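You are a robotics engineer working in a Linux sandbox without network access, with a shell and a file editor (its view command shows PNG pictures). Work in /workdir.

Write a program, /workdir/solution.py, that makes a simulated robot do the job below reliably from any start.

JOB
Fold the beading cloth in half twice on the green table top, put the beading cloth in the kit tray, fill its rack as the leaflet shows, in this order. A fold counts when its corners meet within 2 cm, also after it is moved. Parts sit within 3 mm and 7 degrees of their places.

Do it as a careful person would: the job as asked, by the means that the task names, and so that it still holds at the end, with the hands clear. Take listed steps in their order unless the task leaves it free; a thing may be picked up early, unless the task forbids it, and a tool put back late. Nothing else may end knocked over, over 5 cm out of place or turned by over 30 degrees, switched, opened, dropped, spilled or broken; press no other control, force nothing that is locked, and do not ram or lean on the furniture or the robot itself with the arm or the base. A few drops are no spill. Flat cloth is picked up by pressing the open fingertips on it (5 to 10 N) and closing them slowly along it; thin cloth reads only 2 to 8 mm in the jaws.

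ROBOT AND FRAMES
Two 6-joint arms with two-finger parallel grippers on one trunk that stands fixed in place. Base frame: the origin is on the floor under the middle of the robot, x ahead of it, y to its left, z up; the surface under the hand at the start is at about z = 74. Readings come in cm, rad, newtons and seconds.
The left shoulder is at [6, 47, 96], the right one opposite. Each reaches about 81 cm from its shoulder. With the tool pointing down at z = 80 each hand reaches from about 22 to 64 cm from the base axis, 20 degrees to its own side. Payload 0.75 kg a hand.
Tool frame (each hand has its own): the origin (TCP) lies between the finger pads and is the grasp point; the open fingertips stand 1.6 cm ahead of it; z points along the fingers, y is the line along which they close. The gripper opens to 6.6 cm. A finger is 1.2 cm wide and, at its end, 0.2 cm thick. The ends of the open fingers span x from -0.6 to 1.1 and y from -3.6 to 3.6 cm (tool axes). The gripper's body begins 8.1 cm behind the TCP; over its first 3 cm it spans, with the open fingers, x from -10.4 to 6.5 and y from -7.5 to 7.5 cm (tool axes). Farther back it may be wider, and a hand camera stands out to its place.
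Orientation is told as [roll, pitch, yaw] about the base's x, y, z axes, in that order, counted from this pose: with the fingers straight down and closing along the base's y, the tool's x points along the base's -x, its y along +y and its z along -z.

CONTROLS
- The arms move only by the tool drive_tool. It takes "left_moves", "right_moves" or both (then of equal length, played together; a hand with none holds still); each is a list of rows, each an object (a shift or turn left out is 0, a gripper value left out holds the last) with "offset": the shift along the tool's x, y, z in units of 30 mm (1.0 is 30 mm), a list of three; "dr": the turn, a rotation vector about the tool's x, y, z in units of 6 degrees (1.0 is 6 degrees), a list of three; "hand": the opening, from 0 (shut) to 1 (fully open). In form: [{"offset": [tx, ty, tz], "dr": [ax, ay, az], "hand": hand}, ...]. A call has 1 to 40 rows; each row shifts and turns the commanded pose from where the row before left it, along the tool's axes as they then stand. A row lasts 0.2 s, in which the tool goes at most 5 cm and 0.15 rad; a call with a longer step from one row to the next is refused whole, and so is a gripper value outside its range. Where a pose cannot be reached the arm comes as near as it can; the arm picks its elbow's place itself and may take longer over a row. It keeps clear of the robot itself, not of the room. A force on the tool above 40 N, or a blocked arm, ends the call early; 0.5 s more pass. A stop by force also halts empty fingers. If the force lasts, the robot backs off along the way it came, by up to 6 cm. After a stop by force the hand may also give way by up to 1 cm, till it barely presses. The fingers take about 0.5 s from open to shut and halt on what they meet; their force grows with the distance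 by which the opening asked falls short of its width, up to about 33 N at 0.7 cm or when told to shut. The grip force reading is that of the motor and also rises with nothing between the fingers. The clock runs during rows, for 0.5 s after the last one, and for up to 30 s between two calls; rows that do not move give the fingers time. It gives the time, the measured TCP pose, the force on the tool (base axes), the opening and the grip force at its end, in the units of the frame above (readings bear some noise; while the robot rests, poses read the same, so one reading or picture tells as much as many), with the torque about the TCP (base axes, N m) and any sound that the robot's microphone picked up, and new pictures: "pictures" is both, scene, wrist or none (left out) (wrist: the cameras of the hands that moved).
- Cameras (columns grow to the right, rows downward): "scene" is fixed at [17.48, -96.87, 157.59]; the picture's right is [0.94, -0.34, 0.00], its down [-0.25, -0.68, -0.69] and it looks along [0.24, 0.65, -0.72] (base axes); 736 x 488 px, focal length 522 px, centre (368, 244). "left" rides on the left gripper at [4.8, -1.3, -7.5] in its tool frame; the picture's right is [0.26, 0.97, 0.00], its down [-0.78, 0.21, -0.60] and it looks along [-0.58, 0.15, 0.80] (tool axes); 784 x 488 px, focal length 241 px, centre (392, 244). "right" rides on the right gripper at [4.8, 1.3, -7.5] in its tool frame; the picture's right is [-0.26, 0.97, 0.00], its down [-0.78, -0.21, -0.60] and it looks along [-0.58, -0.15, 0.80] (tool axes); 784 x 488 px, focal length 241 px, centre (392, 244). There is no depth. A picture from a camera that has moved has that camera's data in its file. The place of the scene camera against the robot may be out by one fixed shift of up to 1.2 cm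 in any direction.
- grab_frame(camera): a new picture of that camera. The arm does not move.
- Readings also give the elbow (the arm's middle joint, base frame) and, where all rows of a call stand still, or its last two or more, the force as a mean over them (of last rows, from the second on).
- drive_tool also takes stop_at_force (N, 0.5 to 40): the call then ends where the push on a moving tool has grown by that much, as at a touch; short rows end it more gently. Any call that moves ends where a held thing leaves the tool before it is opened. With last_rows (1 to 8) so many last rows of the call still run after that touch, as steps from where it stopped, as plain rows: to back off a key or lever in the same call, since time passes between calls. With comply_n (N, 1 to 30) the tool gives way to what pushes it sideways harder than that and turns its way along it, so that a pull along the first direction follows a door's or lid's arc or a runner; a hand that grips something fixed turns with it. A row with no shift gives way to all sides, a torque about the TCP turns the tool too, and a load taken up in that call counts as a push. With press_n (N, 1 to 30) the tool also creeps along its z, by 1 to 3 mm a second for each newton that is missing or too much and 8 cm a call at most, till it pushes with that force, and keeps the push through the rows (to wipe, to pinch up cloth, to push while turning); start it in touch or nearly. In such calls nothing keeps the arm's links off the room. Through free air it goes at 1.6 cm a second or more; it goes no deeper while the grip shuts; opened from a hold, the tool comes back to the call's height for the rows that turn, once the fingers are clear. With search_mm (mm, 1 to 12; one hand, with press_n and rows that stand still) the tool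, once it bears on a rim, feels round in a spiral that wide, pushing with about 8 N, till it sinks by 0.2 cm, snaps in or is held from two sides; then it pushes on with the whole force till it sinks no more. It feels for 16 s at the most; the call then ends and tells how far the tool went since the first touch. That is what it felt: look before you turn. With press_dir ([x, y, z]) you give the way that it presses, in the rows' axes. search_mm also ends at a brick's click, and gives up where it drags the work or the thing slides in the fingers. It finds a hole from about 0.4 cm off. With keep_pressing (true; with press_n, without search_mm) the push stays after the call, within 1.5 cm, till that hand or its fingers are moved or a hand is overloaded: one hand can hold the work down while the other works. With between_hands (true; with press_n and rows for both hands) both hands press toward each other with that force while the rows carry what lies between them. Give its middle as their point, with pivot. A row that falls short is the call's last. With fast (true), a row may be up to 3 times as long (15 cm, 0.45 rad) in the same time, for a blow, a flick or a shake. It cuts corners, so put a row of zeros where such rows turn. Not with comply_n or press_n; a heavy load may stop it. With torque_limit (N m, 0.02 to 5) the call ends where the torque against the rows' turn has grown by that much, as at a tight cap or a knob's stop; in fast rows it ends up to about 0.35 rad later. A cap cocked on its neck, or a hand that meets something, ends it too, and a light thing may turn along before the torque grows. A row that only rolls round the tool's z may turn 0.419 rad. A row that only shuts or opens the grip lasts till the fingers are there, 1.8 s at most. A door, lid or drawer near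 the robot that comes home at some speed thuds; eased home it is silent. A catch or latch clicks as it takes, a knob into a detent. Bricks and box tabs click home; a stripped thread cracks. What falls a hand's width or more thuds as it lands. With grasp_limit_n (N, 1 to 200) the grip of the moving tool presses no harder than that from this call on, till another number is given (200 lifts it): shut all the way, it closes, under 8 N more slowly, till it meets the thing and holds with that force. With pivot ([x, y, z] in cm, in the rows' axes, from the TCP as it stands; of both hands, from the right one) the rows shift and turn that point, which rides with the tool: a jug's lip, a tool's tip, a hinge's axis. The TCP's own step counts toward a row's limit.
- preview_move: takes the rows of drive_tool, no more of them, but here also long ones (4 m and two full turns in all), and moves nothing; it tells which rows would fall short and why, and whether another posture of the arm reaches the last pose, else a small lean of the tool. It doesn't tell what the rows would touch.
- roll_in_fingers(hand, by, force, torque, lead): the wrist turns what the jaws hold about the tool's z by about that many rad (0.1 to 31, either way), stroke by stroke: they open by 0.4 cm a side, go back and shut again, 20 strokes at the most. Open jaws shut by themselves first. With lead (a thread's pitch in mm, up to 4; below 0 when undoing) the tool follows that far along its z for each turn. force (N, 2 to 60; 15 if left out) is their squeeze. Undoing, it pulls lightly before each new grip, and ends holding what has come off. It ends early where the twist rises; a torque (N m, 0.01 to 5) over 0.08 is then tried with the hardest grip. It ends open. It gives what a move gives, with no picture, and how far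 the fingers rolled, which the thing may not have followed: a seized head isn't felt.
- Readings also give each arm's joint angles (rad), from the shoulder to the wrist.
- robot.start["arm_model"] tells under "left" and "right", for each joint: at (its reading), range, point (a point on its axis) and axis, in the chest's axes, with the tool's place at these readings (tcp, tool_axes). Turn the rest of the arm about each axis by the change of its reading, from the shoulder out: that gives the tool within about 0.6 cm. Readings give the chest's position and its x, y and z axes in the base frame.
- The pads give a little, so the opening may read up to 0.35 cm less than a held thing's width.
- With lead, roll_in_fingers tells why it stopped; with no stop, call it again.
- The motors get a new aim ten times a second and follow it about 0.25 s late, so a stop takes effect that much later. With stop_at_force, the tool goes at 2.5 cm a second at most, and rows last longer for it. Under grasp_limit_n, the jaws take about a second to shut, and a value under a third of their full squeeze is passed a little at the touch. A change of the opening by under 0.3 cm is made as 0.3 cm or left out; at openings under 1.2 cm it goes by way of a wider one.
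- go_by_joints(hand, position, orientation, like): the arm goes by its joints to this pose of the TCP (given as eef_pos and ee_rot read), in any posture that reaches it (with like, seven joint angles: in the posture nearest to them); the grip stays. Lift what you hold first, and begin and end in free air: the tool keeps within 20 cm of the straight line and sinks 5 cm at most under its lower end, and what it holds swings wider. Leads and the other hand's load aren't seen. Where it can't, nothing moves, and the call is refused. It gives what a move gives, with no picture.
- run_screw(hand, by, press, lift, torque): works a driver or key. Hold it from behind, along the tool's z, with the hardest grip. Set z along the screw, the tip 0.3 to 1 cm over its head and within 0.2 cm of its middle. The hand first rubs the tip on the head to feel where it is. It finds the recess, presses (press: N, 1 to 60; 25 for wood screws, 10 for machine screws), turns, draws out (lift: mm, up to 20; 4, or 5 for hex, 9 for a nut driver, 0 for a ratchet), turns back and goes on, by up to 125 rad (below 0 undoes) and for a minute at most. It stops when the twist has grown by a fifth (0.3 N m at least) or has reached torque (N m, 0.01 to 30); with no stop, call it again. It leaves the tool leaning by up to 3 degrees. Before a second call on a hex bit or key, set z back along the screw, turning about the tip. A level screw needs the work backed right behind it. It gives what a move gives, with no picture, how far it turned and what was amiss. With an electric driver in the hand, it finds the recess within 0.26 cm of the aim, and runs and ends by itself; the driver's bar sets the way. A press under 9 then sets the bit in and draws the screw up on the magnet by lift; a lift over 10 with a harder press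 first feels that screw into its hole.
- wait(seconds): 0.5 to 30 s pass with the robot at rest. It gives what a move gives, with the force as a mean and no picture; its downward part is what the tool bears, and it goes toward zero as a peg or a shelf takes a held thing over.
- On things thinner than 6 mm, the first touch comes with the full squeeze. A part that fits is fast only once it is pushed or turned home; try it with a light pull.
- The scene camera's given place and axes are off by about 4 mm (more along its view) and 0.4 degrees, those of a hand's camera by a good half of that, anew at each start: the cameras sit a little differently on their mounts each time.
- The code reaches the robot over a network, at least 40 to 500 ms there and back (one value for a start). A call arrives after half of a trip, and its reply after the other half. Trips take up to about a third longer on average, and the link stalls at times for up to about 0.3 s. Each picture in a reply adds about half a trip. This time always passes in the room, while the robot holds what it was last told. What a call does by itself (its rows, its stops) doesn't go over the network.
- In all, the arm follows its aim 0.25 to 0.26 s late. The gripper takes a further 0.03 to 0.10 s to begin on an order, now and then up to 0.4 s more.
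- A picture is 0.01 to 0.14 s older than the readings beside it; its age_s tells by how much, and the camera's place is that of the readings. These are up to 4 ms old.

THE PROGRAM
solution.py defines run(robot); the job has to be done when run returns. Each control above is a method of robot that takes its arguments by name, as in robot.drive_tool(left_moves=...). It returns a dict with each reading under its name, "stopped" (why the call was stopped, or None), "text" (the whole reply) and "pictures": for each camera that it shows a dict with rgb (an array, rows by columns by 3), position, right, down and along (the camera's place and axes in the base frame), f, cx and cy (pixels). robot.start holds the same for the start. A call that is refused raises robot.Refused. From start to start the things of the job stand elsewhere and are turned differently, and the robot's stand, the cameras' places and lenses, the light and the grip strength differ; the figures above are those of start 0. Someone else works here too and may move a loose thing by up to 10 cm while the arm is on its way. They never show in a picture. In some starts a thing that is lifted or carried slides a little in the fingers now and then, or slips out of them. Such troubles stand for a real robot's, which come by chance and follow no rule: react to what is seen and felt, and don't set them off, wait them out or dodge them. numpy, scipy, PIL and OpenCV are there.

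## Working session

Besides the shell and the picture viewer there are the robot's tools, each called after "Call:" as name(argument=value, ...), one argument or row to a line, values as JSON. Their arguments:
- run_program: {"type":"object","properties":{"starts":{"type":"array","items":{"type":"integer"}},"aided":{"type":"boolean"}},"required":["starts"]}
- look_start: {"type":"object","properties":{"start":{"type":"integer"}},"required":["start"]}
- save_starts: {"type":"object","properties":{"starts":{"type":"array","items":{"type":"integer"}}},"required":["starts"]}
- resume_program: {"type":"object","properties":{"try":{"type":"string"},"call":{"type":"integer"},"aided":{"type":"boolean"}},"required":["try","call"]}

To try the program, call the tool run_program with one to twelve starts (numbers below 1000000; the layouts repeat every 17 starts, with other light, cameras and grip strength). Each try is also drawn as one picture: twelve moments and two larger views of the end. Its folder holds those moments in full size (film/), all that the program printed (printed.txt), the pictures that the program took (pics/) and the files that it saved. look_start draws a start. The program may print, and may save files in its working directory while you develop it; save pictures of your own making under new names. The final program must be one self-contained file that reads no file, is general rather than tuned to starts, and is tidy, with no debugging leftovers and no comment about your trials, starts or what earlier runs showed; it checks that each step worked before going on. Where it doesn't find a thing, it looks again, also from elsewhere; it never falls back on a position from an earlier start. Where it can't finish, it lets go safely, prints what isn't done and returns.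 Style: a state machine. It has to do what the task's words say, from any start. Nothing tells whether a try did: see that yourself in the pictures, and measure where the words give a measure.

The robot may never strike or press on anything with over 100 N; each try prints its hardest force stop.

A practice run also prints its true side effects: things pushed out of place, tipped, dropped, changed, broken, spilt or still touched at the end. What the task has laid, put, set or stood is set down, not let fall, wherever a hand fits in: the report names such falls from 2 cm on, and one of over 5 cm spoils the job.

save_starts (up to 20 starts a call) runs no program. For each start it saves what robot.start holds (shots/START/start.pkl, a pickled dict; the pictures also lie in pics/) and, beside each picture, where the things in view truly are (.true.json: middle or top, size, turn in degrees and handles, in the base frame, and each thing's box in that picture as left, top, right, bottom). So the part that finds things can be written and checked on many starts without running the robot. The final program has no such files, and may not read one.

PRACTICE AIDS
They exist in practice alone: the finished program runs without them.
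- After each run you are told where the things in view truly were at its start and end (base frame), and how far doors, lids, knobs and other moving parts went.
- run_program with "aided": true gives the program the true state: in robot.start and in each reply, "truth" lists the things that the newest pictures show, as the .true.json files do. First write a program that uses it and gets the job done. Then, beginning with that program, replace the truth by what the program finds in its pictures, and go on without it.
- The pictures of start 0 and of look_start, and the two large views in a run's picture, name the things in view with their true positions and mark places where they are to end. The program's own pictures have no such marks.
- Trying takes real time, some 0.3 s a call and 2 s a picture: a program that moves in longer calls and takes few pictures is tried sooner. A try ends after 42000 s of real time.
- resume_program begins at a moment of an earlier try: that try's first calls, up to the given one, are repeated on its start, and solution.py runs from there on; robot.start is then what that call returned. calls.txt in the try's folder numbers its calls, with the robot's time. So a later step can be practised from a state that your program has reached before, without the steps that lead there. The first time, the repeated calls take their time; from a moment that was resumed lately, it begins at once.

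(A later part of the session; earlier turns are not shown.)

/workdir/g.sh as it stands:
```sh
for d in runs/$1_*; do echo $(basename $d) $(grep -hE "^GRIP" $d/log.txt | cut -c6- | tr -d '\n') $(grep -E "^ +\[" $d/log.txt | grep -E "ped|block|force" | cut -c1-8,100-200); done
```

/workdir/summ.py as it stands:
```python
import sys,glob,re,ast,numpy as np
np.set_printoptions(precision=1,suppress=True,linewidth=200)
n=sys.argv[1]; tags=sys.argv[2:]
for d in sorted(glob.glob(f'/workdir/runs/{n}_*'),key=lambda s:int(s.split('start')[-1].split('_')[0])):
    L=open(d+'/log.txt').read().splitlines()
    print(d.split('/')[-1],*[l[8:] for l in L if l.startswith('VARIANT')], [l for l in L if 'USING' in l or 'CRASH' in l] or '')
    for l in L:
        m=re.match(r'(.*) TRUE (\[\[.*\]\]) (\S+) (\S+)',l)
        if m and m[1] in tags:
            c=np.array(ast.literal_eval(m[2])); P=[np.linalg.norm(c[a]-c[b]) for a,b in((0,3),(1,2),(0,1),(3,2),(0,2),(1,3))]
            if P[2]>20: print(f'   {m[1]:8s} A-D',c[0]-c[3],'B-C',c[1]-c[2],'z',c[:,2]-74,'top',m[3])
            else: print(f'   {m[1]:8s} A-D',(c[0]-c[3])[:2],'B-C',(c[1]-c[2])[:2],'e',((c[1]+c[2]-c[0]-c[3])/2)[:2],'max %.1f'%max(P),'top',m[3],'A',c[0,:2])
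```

Call:
run_program(
  starts=[34,35,36,37,40,41,44,46,47,48,45,49],
  aided=true,
)

```text
start 34: the program ran to its end; ended at 144 s after 64 calls; force stops 0; side effects: none; picture: runs/020_start34/film.png
truly, at the start (base frame, cm): beading cloth middle [44.0, -3.5, 74.1], its own corners [[25.8, 11.6, 74.1], [28.9, -20.6, 74.1], [61.1, -18.0, 74.1], [58.0, 14.2, 74.1]], 100% lying open; green table top top [54.5, -2.0, 74.0], turned -90.0 degrees; kit tray top [50.0, -35.5, 74.5], turned -90.0 degrees; sample tube middle [43.9, 29.5, 77.2], turned -24.0 degrees; sample tube middle [60.3, 28.6, 77.2], turned 61.0 degrees; sample tube middle [33.1, 22.4, 77.2], turned 148.0 degrees; needle case middle [43.4, 19.3, 77.2], turned -96.0 degrees; thread bobbin middle [27.0, 18.9, 75.1], turned 99.0 degrees; thread bobbin middle [48.9, 23.3, 75.1], turned 152.0 degrees; beeswax cake middle [55.8, 21.7, 75.7], turned -166.0 degrees; kit tray middle [46.0, -35.5, 77.5], turned -90.0 degrees
truly, at the end (base frame, cm): beading cloth middle [50.6, -32.5, 75.5], its own corners [[42.3, -21.9, 76.8], [44.7, -28.0, 75.1], [43.9, -28.7, 75.5], [43.0, -21.9, 76.7]], 30% lying open; green table top top [54.5, -2.0, 74.0], turned -90.0 degrees; kit tray top [50.0, -35.5, 74.5], turned -90.0 degrees; sample tube middle [43.9, 29.5, 77.2], turned -24.0 degrees; sample tube middle [60.3, 28.6, 77.2], turned 61.0 degrees; sample tube middle [33.1, 22.4, 77.2], turned 148.0 degrees; needle case middle [43.4, 19.3, 77.2], turned -96.0 degrees; thread bobbin middle [27.0, 18.9, 75.1], turned 99.0 degrees; thread bobbin middle [48.9, 23.3, 75.1], turned 152.0 degrees; beeswax cake middle [55.8, 21.7, 75.7], turned -166.0 degrees; kit tray middle [46.0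, -35.5, 77.5], turned -90.0 degrees; leaflet middle [74.0, -37.3, 87.3], turned -91.0 degrees

start 35: the program ran to its end; ended at 162 s after 72 calls; force stops 0; side effects: none; picture: runs/020_start35/film.png
truly, at the start (base frame, cm): beading cloth middle [43.1, -0.8, 74.1], its own corners [[25.3, 14.8, 74.1], [27.6, -17.5, 74.1], [59.9, -15.7, 74.1], [57.5, 16.5, 74.1]], 100% lying open; green table top top [54.5, -2.0, 74.0], turned -90.0 degrees; kit tray top [50.0, -35.5, 74.5], turned -90.0 degrees; sample tube middle [45.4, 28.0, 77.2], turned -21.0 degrees; sample tube middle [46.6, 37.7, 77.2], turned -137.0 degrees; sample tube middle [60.1, 34.9, 77.2], turned 57.0 degrees; needle case middle [29.8, 27.4, 77.2], turned -75.0 degrees; thread bobbin middle [39.8, 34.6, 75.1], turned -140.0 degrees; thread bobbin middle [30.2, 40.5, 75.1], turned 169.0 degrees; beeswax cake middle [35.4, 22.7, 75.7], turned -44.0 degrees; kit tray middle [46.0, -35.5, 77.5], turned -90.0 degrees
truly, at the end (base frame, cm): beading cloth middle [50.2, -36.6, 75.3], its own corners [[43.3, -28.6, 74.8], [41.7, -30.0, 74.7], [41.1, -30.6, 74.8], [43.5, -29.0, 74.6]], 26% lying open; green table top top [54.5, -2.0, 74.0], turned -90.0 degrees; kit tray top [50.0, -35.5, 74.5], turned -90.0 degrees; sample tube middle [45.4, 28.0, 77.2], turned -21.0 degrees; sample tube middle [46.6, 37.7, 77.2], turned -137.0 degrees; sample tube middle [60.1, 34.9, 77.2], turned 57.0 degrees; needle case middle [29.8, 27.4, 77.2], turned -75.0 degrees; thread bobbin middle [39.8, 34.6, 75.1], turned -140.0 degrees; thread bobbin middle [30.2, 40.5, 75.1], turned 169.0 degrees; beeswax cake middle [35.4, 22.7, 75.7], turned -44.0 degrees; kit tray middle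 [46.0, -35.5, 77.5], turned -90.0 degrees; leaflet middle [74.1, -39.2, 87.3], turned -89.0 degrees

start 36: the program ran to its end; ended at 155 s after 55 calls; force stops 0; side effects: none; picture: runs/020_start36/film.png
truly, at the start (base frame, cm): beading cloth middle [38.9, 1.9, 74.1], its own corners [[21.8, 18.2, 74.1], [22.9, -14.2, 74.1], [55.2, -13.7, 74.1], [54.1, 18.6, 74.1]], 100% lying open; green table top top [49.5, 3.0, 74.0], turned -90.0 degrees; kit tray top [45.0, -30.5, 74.5], turned -90.0 degrees; sample tube middle [32.9, 26.0, 77.2], turned 72.0 degrees; sample tube middle [52.4, 30.8, 77.2], turned -77.0 degrees; sample tube middle [32.3, 40.4, 77.2], turned -54.0 degrees; needle case middle [37.2, 35.8, 77.2], turned -64.0 degrees; thread bobbin middle [37.5, 29.0, 75.1], turned 85.0 degrees; thread bobbin middle [44.9, 41.6, 75.1], turned 65.0 degrees; beeswax cake middle [36.6, 55.4, 75.7], turned 62.0 degrees; kit tray middle [41.0, -30.5, 77.5], turned -90.0 degrees
truly, at the end (base frame, cm): beading cloth middle [45.4, -32.1, 75.6], its own corners [[36.6, -25.2, 74.6], [35.6, -24.8, 74.8], [35.6, -26.0, 75.1], [43.5, -32.0, 74.6]], 27% lying open; green table top top [49.5, 3.0, 74.0], turned -90.0 degrees; kit tray top [45.0, -30.5, 74.5], turned -90.0 degrees; sample tube middle [32.9, 26.0, 77.2], turned 72.0 degrees; sample tube middle [52.4, 30.8, 77.2], turned -77.0 degrees; sample tube middle [32.3, 40.4, 77.2], turned -54.0 degrees; needle case middle [37.2, 35.8, 77.2], turned -64.0 degrees; thread bobbin middle [37.5, 29.0, 75.1], turned 85.0 degrees; thread bobbin middle [44.9, 41.6, 75.1], turned 65.0 degrees; beeswax cake middle [36.6, 55.4, 75.7], turned 62.0 degrees; kit tray middle [41.0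, -30.6, 77.5], turned -90.0 degrees; leaflet middle [69.4, -31.2, 87.3], turned -91.0 degrees

start 37: the program ran to its end; ended at 176 s after 82 calls; force stops 0; side effects: none; picture: runs/020_start37/film.png
truly, at the start (base frame, cm): beading cloth middle [45.4, -3.2, 74.1], its own corners [[26.7, 11.4, 74.1], [30.9, -20.7, 74.1], [63.0, -17.2, 74.1], [58.8, 14.9, 74.1]], 100% lying open; green table top top [54.5, -2.0, 74.0], turned -90.0 degrees; kit tray top [50.0, -35.5, 74.5], turned -90.0 degrees; sample tube middle [42.2, 32.1, 77.2], turned 40.0 degrees; sample tube middle [35.0, 19.2, 77.2], turned -174.0 degrees; sample tube middle [40.8, 19.1, 77.2], turned 44.0 degrees; needle case middle [33.6, 35.0, 77.2], turned -117.0 degrees; thread bobbin middle [35.0, 44.6, 75.1], turned 138.0 degrees; thread bobbin middle [48.4, 41.5, 75.1], turned -67.0 degrees; beeswax cake middle [30.6, 26.5, 75.7], turned -24.0 degrees; kit tray middle [46.0, -35.5, 77.5], turned -90.0 degrees
truly, at the end (base frame, cm): beading cloth middle [48.1, -38.9, 75.3], its own corners [[42.0, -32.0, 74.6], [49.2, -35.7, 74.9], [39.3, -30.5, 74.6], [42.7, -32.4, 74.6]], 30% lying open; green table top top [54.5, -2.0, 74.0], turned -90.0 degrees; kit tray top [50.0, -35.5, 74.5], turned -90.0 degrees; sample tube middle [42.2, 32.1, 77.2], turned 40.0 degrees; sample tube middle [35.0, 19.2, 77.2], turned -174.0 degrees; sample tube middle [40.8, 19.1, 77.2], turned 44.0 degrees; needle case middle [33.6, 35.0, 77.2], turned -117.0 degrees; thread bobbin middle [35.0, 44.6, 75.1], turned 138.0 degrees; thread bobbin middle [48.4, 41.5, 75.1], turned -67.0 degrees; beeswax cake middle [30.6, 26.5, 75.7], turned -24.0 degrees; kit tray middle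 [46.0, -35.5, 77.5], turned -90.0 degrees; leaflet middle [74.9, -37.8, 87.3], turned -90.0 degrees

start 40: the program ran to its end; ended at 152 s after 54 calls; force stops 0; side effects: none; picture: runs/020_start40/film.png
truly, at the start (base frame, cm): beading cloth middle [49.6, 0.8, 74.1], its own corners [[32.3, 16.8, 74.1], [33.8, -15.5, 74.1], [66.1, -14.5, 74.1], [64.5, 17.7, 74.1]], 100% lying open; green table top top [59.5, 3.0, 74.0], turned -90.0 degrees; kit tray top [55.0, -30.5, 74.5], turned -90.0 degrees; sample tube middle [60.6, 35.7, 77.2], turned -172.0 degrees; sample tube middle [32.8, 32.9, 77.2], turned -83.0 degrees; sample tube middle [41.4, 51.8, 77.2], turned -52.0 degrees; needle case middle [38.1, 35.2, 77.2], turned -90.0 degrees; thread bobbin middle [56.8, 44.3, 75.1], turned 25.0 degrees; thread bobbin middle [52.5, 27.3, 75.1], turned -8.0 degrees; beeswax cake middle [34.6, 40.2, 75.7], turned -114.0 degrees; kit tray middle [51.0, -30.5, 77.5], turned -90.0 degrees
truly, at the end (base frame, cm): beading cloth middle [54.5, -31.5, 75.2], its own corners [[46.3, -24.4, 74.6], [48.8, -22.4, 74.8], [43.6, -33.1, 75.2], [48.7, -21.1, 74.6]], 31% lying open; green table top top [59.5, 3.0, 74.0], turned -90.0 degrees; kit tray top [55.0, -30.5, 74.5], turned -90.0 degrees; sample tube middle [60.6, 35.7, 77.2], turned -172.0 degrees; sample tube middle [32.8, 32.9, 77.2], turned -83.0 degrees; sample tube middle [41.4, 51.8, 77.2], turned -52.0 degrees; needle case middle [38.1, 35.2, 77.2], turned -90.0 degrees; thread bobbin middle [56.8, 44.3, 75.1], turned 25.0 degrees; thread bobbin middle [52.5, 27.3, 75.1], turned -8.0 degrees; beeswax cake middle [34.6, 40.2, 75.7], turned -114.0 degrees; kit tray middle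 [51.0, -30.5, 77.5], turned -90.0 degrees; leaflet middle [78.8, -32.4, 87.3], turned -90.0 degrees

start 41: the program ran to its end; ended at 173 s after 69 calls; force stops 0; side effects: none; picture: runs/020_start41/film.png
truly, at the start (base frame, cm): beading cloth middle [46.6, -0.1, 74.1], its own corners [[28.6, 15.4, 74.1], [31.2, -16.9, 74.1], [63.5, -14.9, 74.1], [60.9, 17.3, 74.1]], 100% lying open; green table top top [54.5, -2.0, 74.0], turned -90.0 degrees; kit tray top [50.0, -35.5, 74.5], turned -90.0 degrees; sample tube middle [40.7, 50.4, 77.2], turned -14.0 degrees; sample tube middle [37.3, 21.2, 77.2], turned -54.0 degrees; sample tube middle [32.3, 37.8, 77.2], turned -124.0 degrees; needle case middle [42.7, 29.5, 77.2], turned -59.0 degrees; thread bobbin middle [55.3, 24.5, 75.1], turned -157.0 degrees; thread bobbin middle [45.2, 18.4, 75.1], turned -110.0 degrees; beeswax cake middle [29.3, 24.5, 75.7], turned 165.0 degrees; kit tray middle [46.0, -35.5, 77.5], turned -90.0 degrees
truly, at the end (base frame, cm): beading cloth middle [49.6, -35.8, 75.1], its own corners [[41.9, -27.9, 74.8], [40.8, -28.7, 74.8], [40.0, -31.4, 75.4], [42.3, -28.5, 74.6]], 29% lying open; kit tray top [50.0, -35.5, 74.5], turned -90.0 degrees; sample tube middle [40.7, 50.4, 77.2], turned -14.0 degrees; sample tube middle [37.3, 21.2, 77.2], turned -54.0 degrees; sample tube middle [32.3, 37.8, 77.2], turned -124.0 degrees; needle case middle [42.7, 29.5, 77.2], turned -59.0 degrees; thread bobbin middle [55.3, 24.5, 75.1], turned -157.0 degrees; thread bobbin middle [45.2, 18.4, 75.1], turned -110.0 degrees; beeswax cake middle [29.3, 24.5, 75.7], turned 165.0 degrees; kit tray middle [46.0, -35.5, 77.5], turned -90.0 degrees; leaflet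 middle [74.9, -37.0, 87.3], turned -90.0 degrees

start 44: the program ran to its end; ended at 134 s after 61 calls; force stops 0; side effects: none; picture: runs/020_start44/film.png
truly, at the start (base frame, cm): beading cloth middle [51.6, 9.9, 74.1], its own corners [[33.6, 25.4, 74.1], [36.2, -6.9, 74.1], [68.5, -4.9, 74.1], [65.9, 27.3, 74.1]], 100% lying open; green table top top [59.5, 8.0, 74.0], turned -90.0 degrees; kit tray top [55.0, -25.5, 74.5], turned -90.0 degrees; sample tube middle [44.2, 35.5, 77.2], turned 123.0 degrees; sample tube middle [41.8, 28.5, 77.2], turned 164.0 degrees; sample tube middle [56.7, 31.7, 77.2], turned -134.0 degrees; needle case middle [33.1, 35.3, 77.2], turned -56.0 degrees; thread bobbin middle [35.2, 27.9, 75.1], turned 140.0 degrees; thread bobbin middle [59.7, 55.6, 75.1], turned 47.0 degrees; beeswax cake middle [36.7, 45.4, 75.7], turned -88.0 degrees; kit tray middle [51.0, -25.5, 77.5], turned -90.0 degrees
truly, at the end (base frame, cm): beading cloth middle [36.2, 1.5, 74.3], its own corners [[29.6, 9.4, 74.1], [37.5, 7.6, 74.3], [27.0, -1.5, 66.8], [34.8, 13.6, 74.1]], 32% lying open; green table top top [59.5, 8.0, 74.0], turned -90.0 degrees; kit tray top [55.0, -25.5, 74.5], turned -90.0 degrees; sample tube middle [44.2, 35.5, 77.2], turned 123.0 degrees; sample tube middle [41.8, 28.5, 77.2], turned 164.0 degrees; sample tube middle [56.7, 31.7, 77.2], turned -134.0 degrees; needle case middle [33.1, 35.3, 77.2], turned -56.0 degrees; thread bobbin middle [35.2, 27.9, 75.1], turned 140.0 degrees; thread bobbin middle [59.7, 55.6, 75.1], turned 47.0 degrees; beeswax cake middle [36.7, 45.4, 75.7], turned -88.0 degrees; kit tray middle [51.0, -25.5, 77.5], turned -90.0 degrees; leaflet middle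 [79.0, -28.1, 87.3], turned -91.0 degrees

start 46: the program ran to its end; ended at 137 s after 63 calls; force stops 0; side effects: none; picture: runs/020_start46/film.png
truly, at the start (base frame, cm): beading cloth middle [38.5, -6.9, 74.1], its own corners [[20.7, 8.8, 74.1], [22.9, -23.5, 74.1], [55.2, -21.9, 74.1], [53.0, 10.3, 74.1]], 100% lying open; green table top top [49.5, -7.0, 74.0], turned -90.0 degrees; kit tray top [45.0, -40.5, 74.5], turned -90.0 degrees; sample tube middle [52.0, 35.1, 77.2], turned 145.0 degrees; sample tube middle [37.5, 31.7, 77.2], turned -78.0 degrees; sample tube middle [56.3, 22.1, 77.2], turned -84.0 degrees; needle case middle [26.5, 13.1, 77.2], turned -75.0 degrees; thread bobbin middle [36.5, 18.6, 75.1], turned 109.0 degrees; thread bobbin middle [37.9, 14.0, 75.1], turned 4.0 degrees; beeswax cake middle [45.7, 24.8, 75.7], turned 29.0 degrees; kit tray middle [41.0, -40.5, 77.5], turned -90.0 degrees
truly, at the end (base frame, cm): beading cloth middle [46.6, -37.4, 75.3], its own corners [[38.7, -25.9, 75.7], [41.4, -32.2, 75.1], [40.5, -33.7, 75.3], [39.4, -26.3, 75.7]], 32% lying open; green table top top [49.5, -7.0, 74.0], turned -90.0 degrees; kit tray top [45.0, -40.5, 74.5], turned -90.0 degrees; sample tube middle [52.0, 35.1, 77.2], turned 145.0 degrees; sample tube middle [37.5, 31.7, 77.2], turned -78.0 degrees; sample tube middle [56.3, 22.1, 77.2], turned -84.0 degrees; needle case middle [26.5, 13.1, 77.2], turned -75.0 degrees; thread bobbin middle [36.5, 18.6, 75.1], turned 109.0 degrees; thread bobbin middle [37.9, 14.0, 75.1], turned 4.0 degrees; beeswax cake middle [45.7, 24.8, 75.7], turned 29.0 degrees; kit tray middle [41.0, -40.5, 77.5], turned -90.0 degrees; leaflet middle [69.3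, -39.0, 87.3], turned -91.0 degrees

start 47: the program ran to its end; ended at 178 s after 63 calls; force stops 0; side effects: none; picture: runs/020_start47/film.png
truly, at the start (base frame, cm): beading cloth middle [46.6, 9.9, 74.1], its own corners [[28.6, 25.4, 74.1], [31.2, -6.9, 74.1], [63.5, -4.9, 74.1], [60.9, 27.3, 74.1]], 100% lying open; green table top top [54.5, 8.0, 74.0], turned -90.0 degrees; kit tray top [50.0, -25.5, 74.5], turned -90.0 degrees; sample tube middle [63.4, 32.3, 77.2], turned -65.0 degrees; sample tube middle [36.7, 34.4, 77.2], turned 143.0 degrees; sample tube middle [28.7, 40.2, 77.2], turned -104.0 degrees; needle case middle [35.3, 43.7, 77.2], turned -66.0 degrees; thread bobbin middle [43.2, 38.9, 75.1], turned -78.0 degrees; thread bobbin middle [30.2, 34.4, 75.1], turned 158.0 degrees; beeswax cake middle [59.2, 39.1, 75.7], turned -39.0 degrees; kit tray middle [46.0, -25.5, 77.5], turned -90.0 degrees
truly, at the end (base frame, cm): beading cloth middle [49.0, -25.7, 75.1], its own corners [[40.6, -17.8, 74.8], [41.4, -18.0, 75.0], [41.2, -20.8, 75.2], [41.0, -18.8, 74.6]], 27% lying open; green table top top [54.5, 8.0, 74.0], turned -90.0 degrees; kit tray top [50.0, -25.6, 74.5], turned -90.0 degrees; sample tube middle [63.4, 32.3, 77.2], turned -65.0 degrees; sample tube middle [36.7, 34.4, 77.2], turned 143.0 degrees; sample tube middle [28.7, 40.2, 77.2], turned -104.0 degrees; needle case middle [35.3, 43.7, 77.2], turned -66.0 degrees; thread bobbin middle [43.2, 38.9, 75.1], turned -78.0 degrees; thread bobbin middle [30.2, 34.4, 75.1], turned 158.0 degrees; beeswax cake middle [59.2, 39.1, 75.7], turned -39.0 degrees; kit tray middle [46.0, -25.6, 77.5], turned -90.0 degrees; leaflet middle [74.5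, -28.5, 87.3], turned -89.0 degrees

start 48: the program ran to its end; ended at 131 s after 55 calls; force stops 0; side effects: none; picture: runs/020_start48/film.png
truly, at the start (base frame, cm): beading cloth middle [44.4, 4.0, 74.1], its own corners [[26.0, 18.9, 74.1], [29.6, -13.3, 74.1], [61.8, -10.2, 74.1], [58.1, 21.9, 74.1]], 100% lying open; green table top top [54.5, 3.0, 74.0], turned -90.0 degrees; kit tray top [50.0, -30.5, 74.5], turned -90.0 degrees; sample tube middle [50.7, 27.8, 77.2], turned 141.0 degrees; sample tube middle [29.4, 45.4, 77.2], turned 98.0 degrees; sample tube middle [34.8, 40.0, 77.2], turned -113.0 degrees; needle case middle [32.0, 23.4, 77.2], turned -117.0 degrees; thread bobbin middle [44.7, 44.1, 75.1], turned -136.0 degrees; thread bobbin middle [50.5, 37.8, 75.1], turned 80.0 degrees; beeswax cake middle [37.8, 28.7, 75.7], turned 38.0 degrees; kit tray middle [46.0, -30.5, 77.5], turned -90.0 degrees
truly, at the end (base frame, cm): beading cloth middle [50.1, -27.1, 75.5], its own corners [[41.1, -18.4, 76.5], [43.9, -23.9, 75.0], [42.7, -29.5, 76.0], [44.4, -14.0, 74.1]], 34% lying open; green table top top [54.5, 3.0, 74.0], turned -90.0 degrees; kit tray top [50.0, -30.5, 74.5], turned -90.0 degrees; sample tube middle [50.7, 27.8, 77.2], turned 141.0 degrees; sample tube middle [29.4, 45.4, 77.2], turned 98.0 degrees; sample tube middle [34.8, 40.0, 77.2], turned -113.0 degrees; needle case middle [32.0, 23.4, 77.2], turned -117.0 degrees; thread bobbin middle [44.7, 44.1, 75.1], turned -136.0 degrees; beeswax cake middle [37.8, 28.7, 75.7], turned 38.0 degrees; kit tray middle [46.0, -30.5, 77.5], turned -90.0 degrees; leaflet middle [74.7, -32.8, 87.3], turned -90.0 degrees

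start 45: the program ran to its end; ended at 135 s after 54 calls; force stops 0; side effects: none; picture: runs/020_start45/film.png
truly, at the start (base frame, cm): beading cloth middle [49.6, 0.0, 74.1], its own corners [[32.2, 16.0, 74.1], [33.8, -16.3, 74.1], [66.1, -15.3, 74.1], [64.5, 16.9, 74.1]], 100% lying open; green table top top [59.5, -2.0, 74.0], turned -90.0 degrees; kit tray top [55.0, -35.5, 74.5], turned -90.0 degrees; sample tube middle [58.2, 32.4, 77.2], turned -90.0 degrees; sample tube middle [47.4, 26.0, 77.2], turned 60.0 degrees; sample tube middle [41.1, 42.5, 77.2], turned -151.0 degrees; needle case middle [42.4, 28.0, 77.2], turned -74.0 degrees; thread bobbin middle [36.5, 36.3, 75.1], turned 29.0 degrees; thread bobbin middle [63.4, 44.1, 75.1], turned 97.0 degrees; beeswax cake middle [38.1, 26.0, 75.7], turned -96.0 degrees; kit tray middle [51.0, -35.5, 77.5], turned -90.0 degrees
truly, at the end (base frame, cm): beading cloth middle [53.3, -35.5, 75.5], its own corners [[43.7, -32.4, 74.6], [47.1, -25.8, 75.0], [43.7, -36.3, 75.8], [46.5, -27.0, 74.6]], 27% lying open; green table top top [59.5, -2.0, 74.0], turned -90.0 degrees; kit tray top [55.0, -35.5, 74.5], turned -90.0 degrees; sample tube middle [58.2, 32.4, 77.2], turned -90.0 degrees; sample tube middle [47.4, 26.0, 77.2], turned 60.0 degrees; sample tube middle [41.1, 42.5, 77.2], turned -151.0 degrees; needle case middle [42.4, 28.0, 77.2], turned -74.0 degrees; thread bobbin middle [36.5, 36.3, 75.1], turned 29.0 degrees; thread bobbin middle [63.4, 44.1, 75.1], turned 97.0 degrees; beeswax cake middle [38.1, 26.0, 75.7], turned -96.0 degrees; kit tray middle [51.0, -35.5, 77.5], turned -90.0 degrees; leaflet middle [79.9, -37.0, 87.3], turned -90.0 degrees

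start 49: the program ran to its end; ended at 97 s after 36 calls; force stops 0; side effects: none; picture: runs/020_start49/film.png
truly, at the start (base frame, cm): beading cloth middle [46.3, -4.5, 74.1], its own corners [[27.9, 10.4, 74.1], [31.5, -21.8, 74.1], [63.7, -18.7, 74.1], [60.0, 13.4, 74.1]], 100% lying open; green table top top [54.5, -2.0, 74.0], turned -90.0 degrees; sample tube middle [50.8, 26.3, 77.2], turned 79.0 degrees; sample tube middle [30.0, 39.1, 77.2], turned -110.0 degrees; sample tube middle [56.5, 24.2, 77.2], turned 105.0 degrees; needle case middle [45.8, 22.3, 77.2], turned -90.0 degrees; thread bobbin middle [60.4, 32.4, 75.1], turned 180.0 degrees; thread bobbin middle [49.6, 36.2, 75.1], turned -59.0 degrees; beeswax cake middle [39.6, 41.2, 75.7], turned 174.0 degrees
truly, at the end (base frame, cm): beading cloth middle [48.8, -38.4, 75.1], its own corners [[40.3, -32.6, 74.6], [42.1, -29.1, 74.6], [42.3, -29.3, 74.8], [40.5, -33.4, 74.6]], 29% lying open; green table top top [54.5, -2.0, 74.0], turned -90.0 degrees; kit tray top [50.0, -35.5, 74.5], turned -90.0 degrees; sample tube middle [50.8, 26.3, 77.2], turned 79.0 degrees; sample tube middle [30.0, 39.1, 77.2], turned -110.0 degrees; sample tube middle [56.5, 24.2, 77.2], turned 105.0 degrees; needle case middle [45.8, 22.3, 77.2], turned -90.0 degrees; thread bobbin middle [60.4, 32.4, 75.1], turned 180.0 degrees; thread bobbin middle [49.6, 36.2, 75.1], turned -59.0 degrees; beeswax cake middle [39.6, 41.2, 75.7], turned 174.0 degrees; kit tray middle [46.0, -35.5, 77.5], turned -90.0 degrees; leaflet middle [74.9, -37.0, 87.3], turned -90.0 degrees
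```

```bash
cd /workdir; ./g.sh 020; python3 summ.py 020 FOLD1 FOLD2 STROKED pinch3 END | cut -c1-110
```

```text
020_start34 [0.27, 0.24][0.34][0.82][0.65][0.85][0.71]
020_start35 [0.28, 0.32][0.32][0.32][0.68][0.76][0.76][0.36]
020_start36 [0.27, 0.27][0.42][0.42][0.87][0.61]
020_start37 [0.27, 0.27][0.38][0.35][0.32][0.41][0.3][0.24][0.41]
020_start40 [0.29, 0.29][1.01][0.0][0.25][0.29]
020_start41 [0.27, 0.27][0.3][0.34][0.65][0.34][0.27][0.3]
020_start44 [0.27, 0.27][1.09][0.21][0.0][0.0]
020_start45 [0.26, 0.26][1.07][0.78][0.31][0.62]
020_start46 [0.28, 0.28][0.36][0.64][0.2][0.25][0.31]
020_start47 [0.29, 0.31][0.36][0.86][0.34][0.26][0.7]
020_start48 [0.3, 0.27][0.98][0.43][0.45][0.38]
020_start49 [0.27, 0.29][0.85][0.71]
020_start34 10 b 
   FOLD1    A-D [-0.3  0.8  0.1] B-C [-0.2  0.8  0.2] z [0.2 0.3 0.1 0.1] top 75.6
   FOLD2    A-D [-0.3  0.7] B-C [-0.3  0.6] e [-0.5  0.2] max 1.2 top 77.1 A [28.6  0. ]
   STROKED  A-D [-0.3  0.7] B-C [-0.3  0.6] e [-0.5  0.2] max 1.2 top 77.1 A [28.6  0. ]
   pinch3   A-D [-0.2  0.8] B-C [0.5 0.6] e [1.9 0.5] max 2.5 top 78.7 A [29.1 -1.3]
   END      A-D [-0.7  0. ] B-C [0.8 0.7] e [ 1.6 -6.5] max 7.1 top 78.2 A [ 42.3 -21.9]
020_start35 5 c 
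   FOLD1    A-D [-0.2  0.9  0.1] B-C [-0.2  0.8  0.2] z [0.2 0.3 0.1 0.1] top 75.6
   FOLD2    A-D [-0.4  0.5] B-C [-0.2  0.4] e [-1.9 -1. ] max 2.3 top 76.9 A [28.1 -0.4]
   STROKED  A-D [-0.4  0.5] B-C [-0.2  0.4] e [-1.9 -1. ] max 2.3 top 76.9 A [28.1 -0.4]
   pinch3   A-D [-0.2  0.6] B-C [0.4 0.8] e [-2.3 -1.3] max 3.1 top 77.3 A [31.4 -0.2]
   END      A-D [-0.2  0.4] B-C [0.6 0.6] e [-2.  -1.5] max 3.0 top 77.9 A [ 43.3 -28.6]
020_start36 6 a 
   FOLD1    A-D [-0.4  0.9  0.1] B-C [-0.4  0.8  0.2] z [0.2 0.3 0.1 0.1] top 75.5
   FOLD2    A-D [-0.5  0.7] B-C [-0.4  0.7] e [-0.1 -0.4] max 1.3 top 76.3 A [27.9  1.1]
   pinch3   A-D [ 2.  -1.3] B-C [-0.3  1.2] e [-1.5 -2.6] max 5.2 top 79.3 A [30.9 -0.3]
   END      A-D [-6.9  6.8] B-C [0.  1.2] e [-4.4  3.2] max 10.7 top 78.8 A [ 36.6 -25.2]
020_start37 3 a 
   FOLD1    A-D [-0.4  0.9  0.1] B-C [-0.3  0.8  0.2] z [0.2 0.3 0.1 0.1] top 75.6
   FOLD2    A-D [-1.  -0.5] B-C [-0.2  1. ] e [-4.4 -2.4] max 5.7 top 76.4 A [28.6 -2.1]
   pinch3   A-D [-0.8  0. ] B-C [1.4 1.4] e [-5.4 -0.8] max 7.0 top 77.4 A [31.7 -1.8]
   END      A-D [-0.7  0.4] B-C [ 9.9 -5.2] e [ 1.9 -0.9] max 11.2 top 77.2 A [ 42. -32.]
020_start40 11 c 
   FOLD1    A-D [-0.2  1.   0.1] B-C [-0.2  0.9  0.2] z [0.2 0.3 0.1 0.1] top 75.6
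   FOLD2    A-D [-3.2 -3.3] B-C [ 6.4 14.5] e [-2.6 -7.2] max 17.7 top 77.4 A [30.7  2.3]
   STROKED  A-D [-3.2 -3.3] B-C [ 6.4 14.5] e [-2.6 -7.2] max 17.7 top 77.4 A [30.7  2.3]
   pinch3   A-D [-3.3 -2.5] B-C [ 7.5 16. ] e [-2.4 -8.1] max 19.0 top 77.4 A [32.3  2.4]
   END      A-D [-2.4 -3.3] B-C [ 5.2 10.7] e [-1.3 -5. ] max 13.1 top 77.8 A [ 46.3 -24.4]
020_start41 8 c 
   FOLD1    A-D [-0.2  0.9  0.1] B-C [-0.2  0.8  0.2] z [0.2 0.3 0.1 0.1] top 75.6
   FOLD2    A-D [-0.3  0.5] B-C [-0.6  0.5] e [-1.1 -0.5] max 1.5 top 76.9 A [28.3 -0.2]
   STROKED  A-D [-0.3  0.5] B-C [-0.6  0.5] e [-1.1 -0.5] max 1.5 top 76.9 A [28.3 -0.2]
   pinch3   A-D [-0.1  0.5] B-C [1.  1.8] e [-2.1 -0.8] max 3.3 top 77.1 A [31.5  0.8]
   END      A-D [-0.4  0.6] B-C [0.8 2.7] e [-1.7 -1.8] max 4.0 top 77.3 A [ 41.9 -27.9]
020_start44 9 a 
   FOLD1    A-D [-0.2  1.   0.1] B-C [-0.3  0.9  0.2] z [0.2 0.3 0.1 0.1] top 75.5
   FOLD2    A-D [-5.1 -4.3] B-C [10.1  9.5] e [ 0.3 -8.5] max 18.5 top 76.7 A [29.   8.7]
   pinch3   A-D [-5.2 -4.2] B-C [10.5  9.1] e [ 0.1 -8.4] max 18.5 top 76.7 A [29.6  9.4]
   END      A-D [-5.2 -4.2] B-C [10.5  9.1] e [ 0.1 -8.4] max 18.5 top 76.7 A [29.6  9.4]
020_start45 1 b 
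   FOLD1    A-D [-1.   0.8  0.1] B-C [-0.4  0.8  0.2] z [0.2 0.3 0.1 0.1] top 75.6
   FOLD2    A-D [-3.9 -4.3] B-C [ 6.2 15.3] e [-1.2 -4. ] max 16.8 top 76.8 A [29.   1.1]
   pinch3   A-D [-4.2 -3.9] B-C [ 8.2 14.7] e [-1.4 -4. ] max 17.1 top 77.2 A [30.5  2.6]
   END      A-D [-2.8 -5.4] B-C [ 3.4 10.5] e [ 0.3 -1.3] max 11.1 top 79.2 A [ 43.7 -32.4]
020_start46 7 b 
   FOLD1    A-D [-0.5  1.   0.1] B-C [-0.6  0.8  0.1] z [0.2 0.2 0.1 0.1] top 75.5
   FOLD2    A-D [-0.6  0.7] B-C [-0.3  0.7] e [ 0.4 -0.1] max 1.2 top 76.1 A [28.2 -0.6]
   pinch3   A-D [-0.5  0.8] B-C [0.4 1.4] e [ 1.6 -1.2] max 2.9 top 78.5 A [29.  -0.9]
   END      A-D [-0.7  0.4] B-C [0.9 1.5] e [ 1.9 -6.9] max 8.0 top 77.4 A [ 38.7 -25.9]
020_start47 2 c 
   FOLD1    A-D [-0.2  0.8  0.1] B-C [-0.2  0.7  0.2] z [0.2 0.3 0.1 0.1] top 75.6
   FOLD2    A-D [-0.3  0.6] B-C [0.7 1.1] e [ 0.2 -0. ] max 1.3 top 78.6 A [27.9  6.3]
   STROKED  A-D [-0.4  0.6] B-C [0.6 1.2] e [ 0.  -0.1] max 1.4 top 76.9 A [26.8  6.1]
   pinch3   A-D [-0.3  0.7] B-C [0.9 2.8] e [ 0.2 -1.2] max 3.0 top 77.4 A [28.1  7. ]
   END      A-D [-0.4  1. ] B-C [0.2 2.8] e [ 0.5 -1.1] max 3.1 top 78.0 A [ 40.6 -17.8]
020_start48 4 b 
   FOLD1    A-D [-0.3  0.9  0.1] B-C [-0.3  0.9  0.2] z [0.2 0.3 0.1 0.1] top 75.6
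   FOLD2    A-D [-2.1 -1.8] B-C [ 5.5 15.9] e [-2.4 -9.3] max 19.2 top 77.6 A [28.9  2.9]
   STROKED  A-D [-2.1 -1.8] B-C [ 5.5 15.9] e [-2.4 -9.3] max 19.2 top 77.6 A [28.9  2.9]
   pinch3   A-D [-2.1 -1.8] B-C [ 7.6 14.1] e [-1.8 -9.8] max 18.9 top 77.1 A [29.2  3. ]
   END      A-D [-3.3 -4.4] B-C [1.2 5.6] e [  0.5 -10.5] max 15.7 top 78.4 A [ 41.1 -18.4]
020_start49 0 a 
   FOLD1    A-D [-0.2  0.9  0.1] B-C [-0.2  0.9  0.2] z [0.2 0.3 0.1 0.1] top 75.6
   FOLD2    A-D [-0.2  0.9] B-C [-0.7  0.5] e [0.2 0.1] max 1.0 top 76.2 A [27.9  0.5]
   pinch3   A-D [0.2 1.1] B-C [1.  2.7] e [ 0.9 -2.6] max 5.9 top 78.1 A [29.1  1.8]
   END      A-D [-0.2  0.8] B-C [-0.2  0.2] e [1.8 3.8] max 4.6 top 77.0 A [ 40.3 -32.6]
```

```bash
cd /workdir && ls && wc -l src/*.py e13.py dev/*.py
```

```text
F.pkl
build.py
count
dev
e1.py
e10.py
e11.py
e12.py
e13.py
e2.py
e3.py
e4.py
e5.py
e6.py
e7.py
e8.py
e9.py
g.sh
last.sh
mont.py
pics
poses.pkl
runs
shots
solution.py
src
start0
summ.py
t1.py
t10.py
t11.py
t12.py
t13.py
t2.py
t3.py
t4.py
t5.py
t6.py
t7.py
t8.py
t9.py
tab.py
v
vars
world.pkl
  163 src/a_base.py
  129 src/b_view.py
  217 src/c_world.py
  134 src/d_rig.py
   53 src/e_cloth.py
  105 e13.py
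   59 dev/exp.py
   60 dev/lib.py
   27 dev/load.py
   12 dev/plot.py
   30 dev/vis.py
  989 total
```

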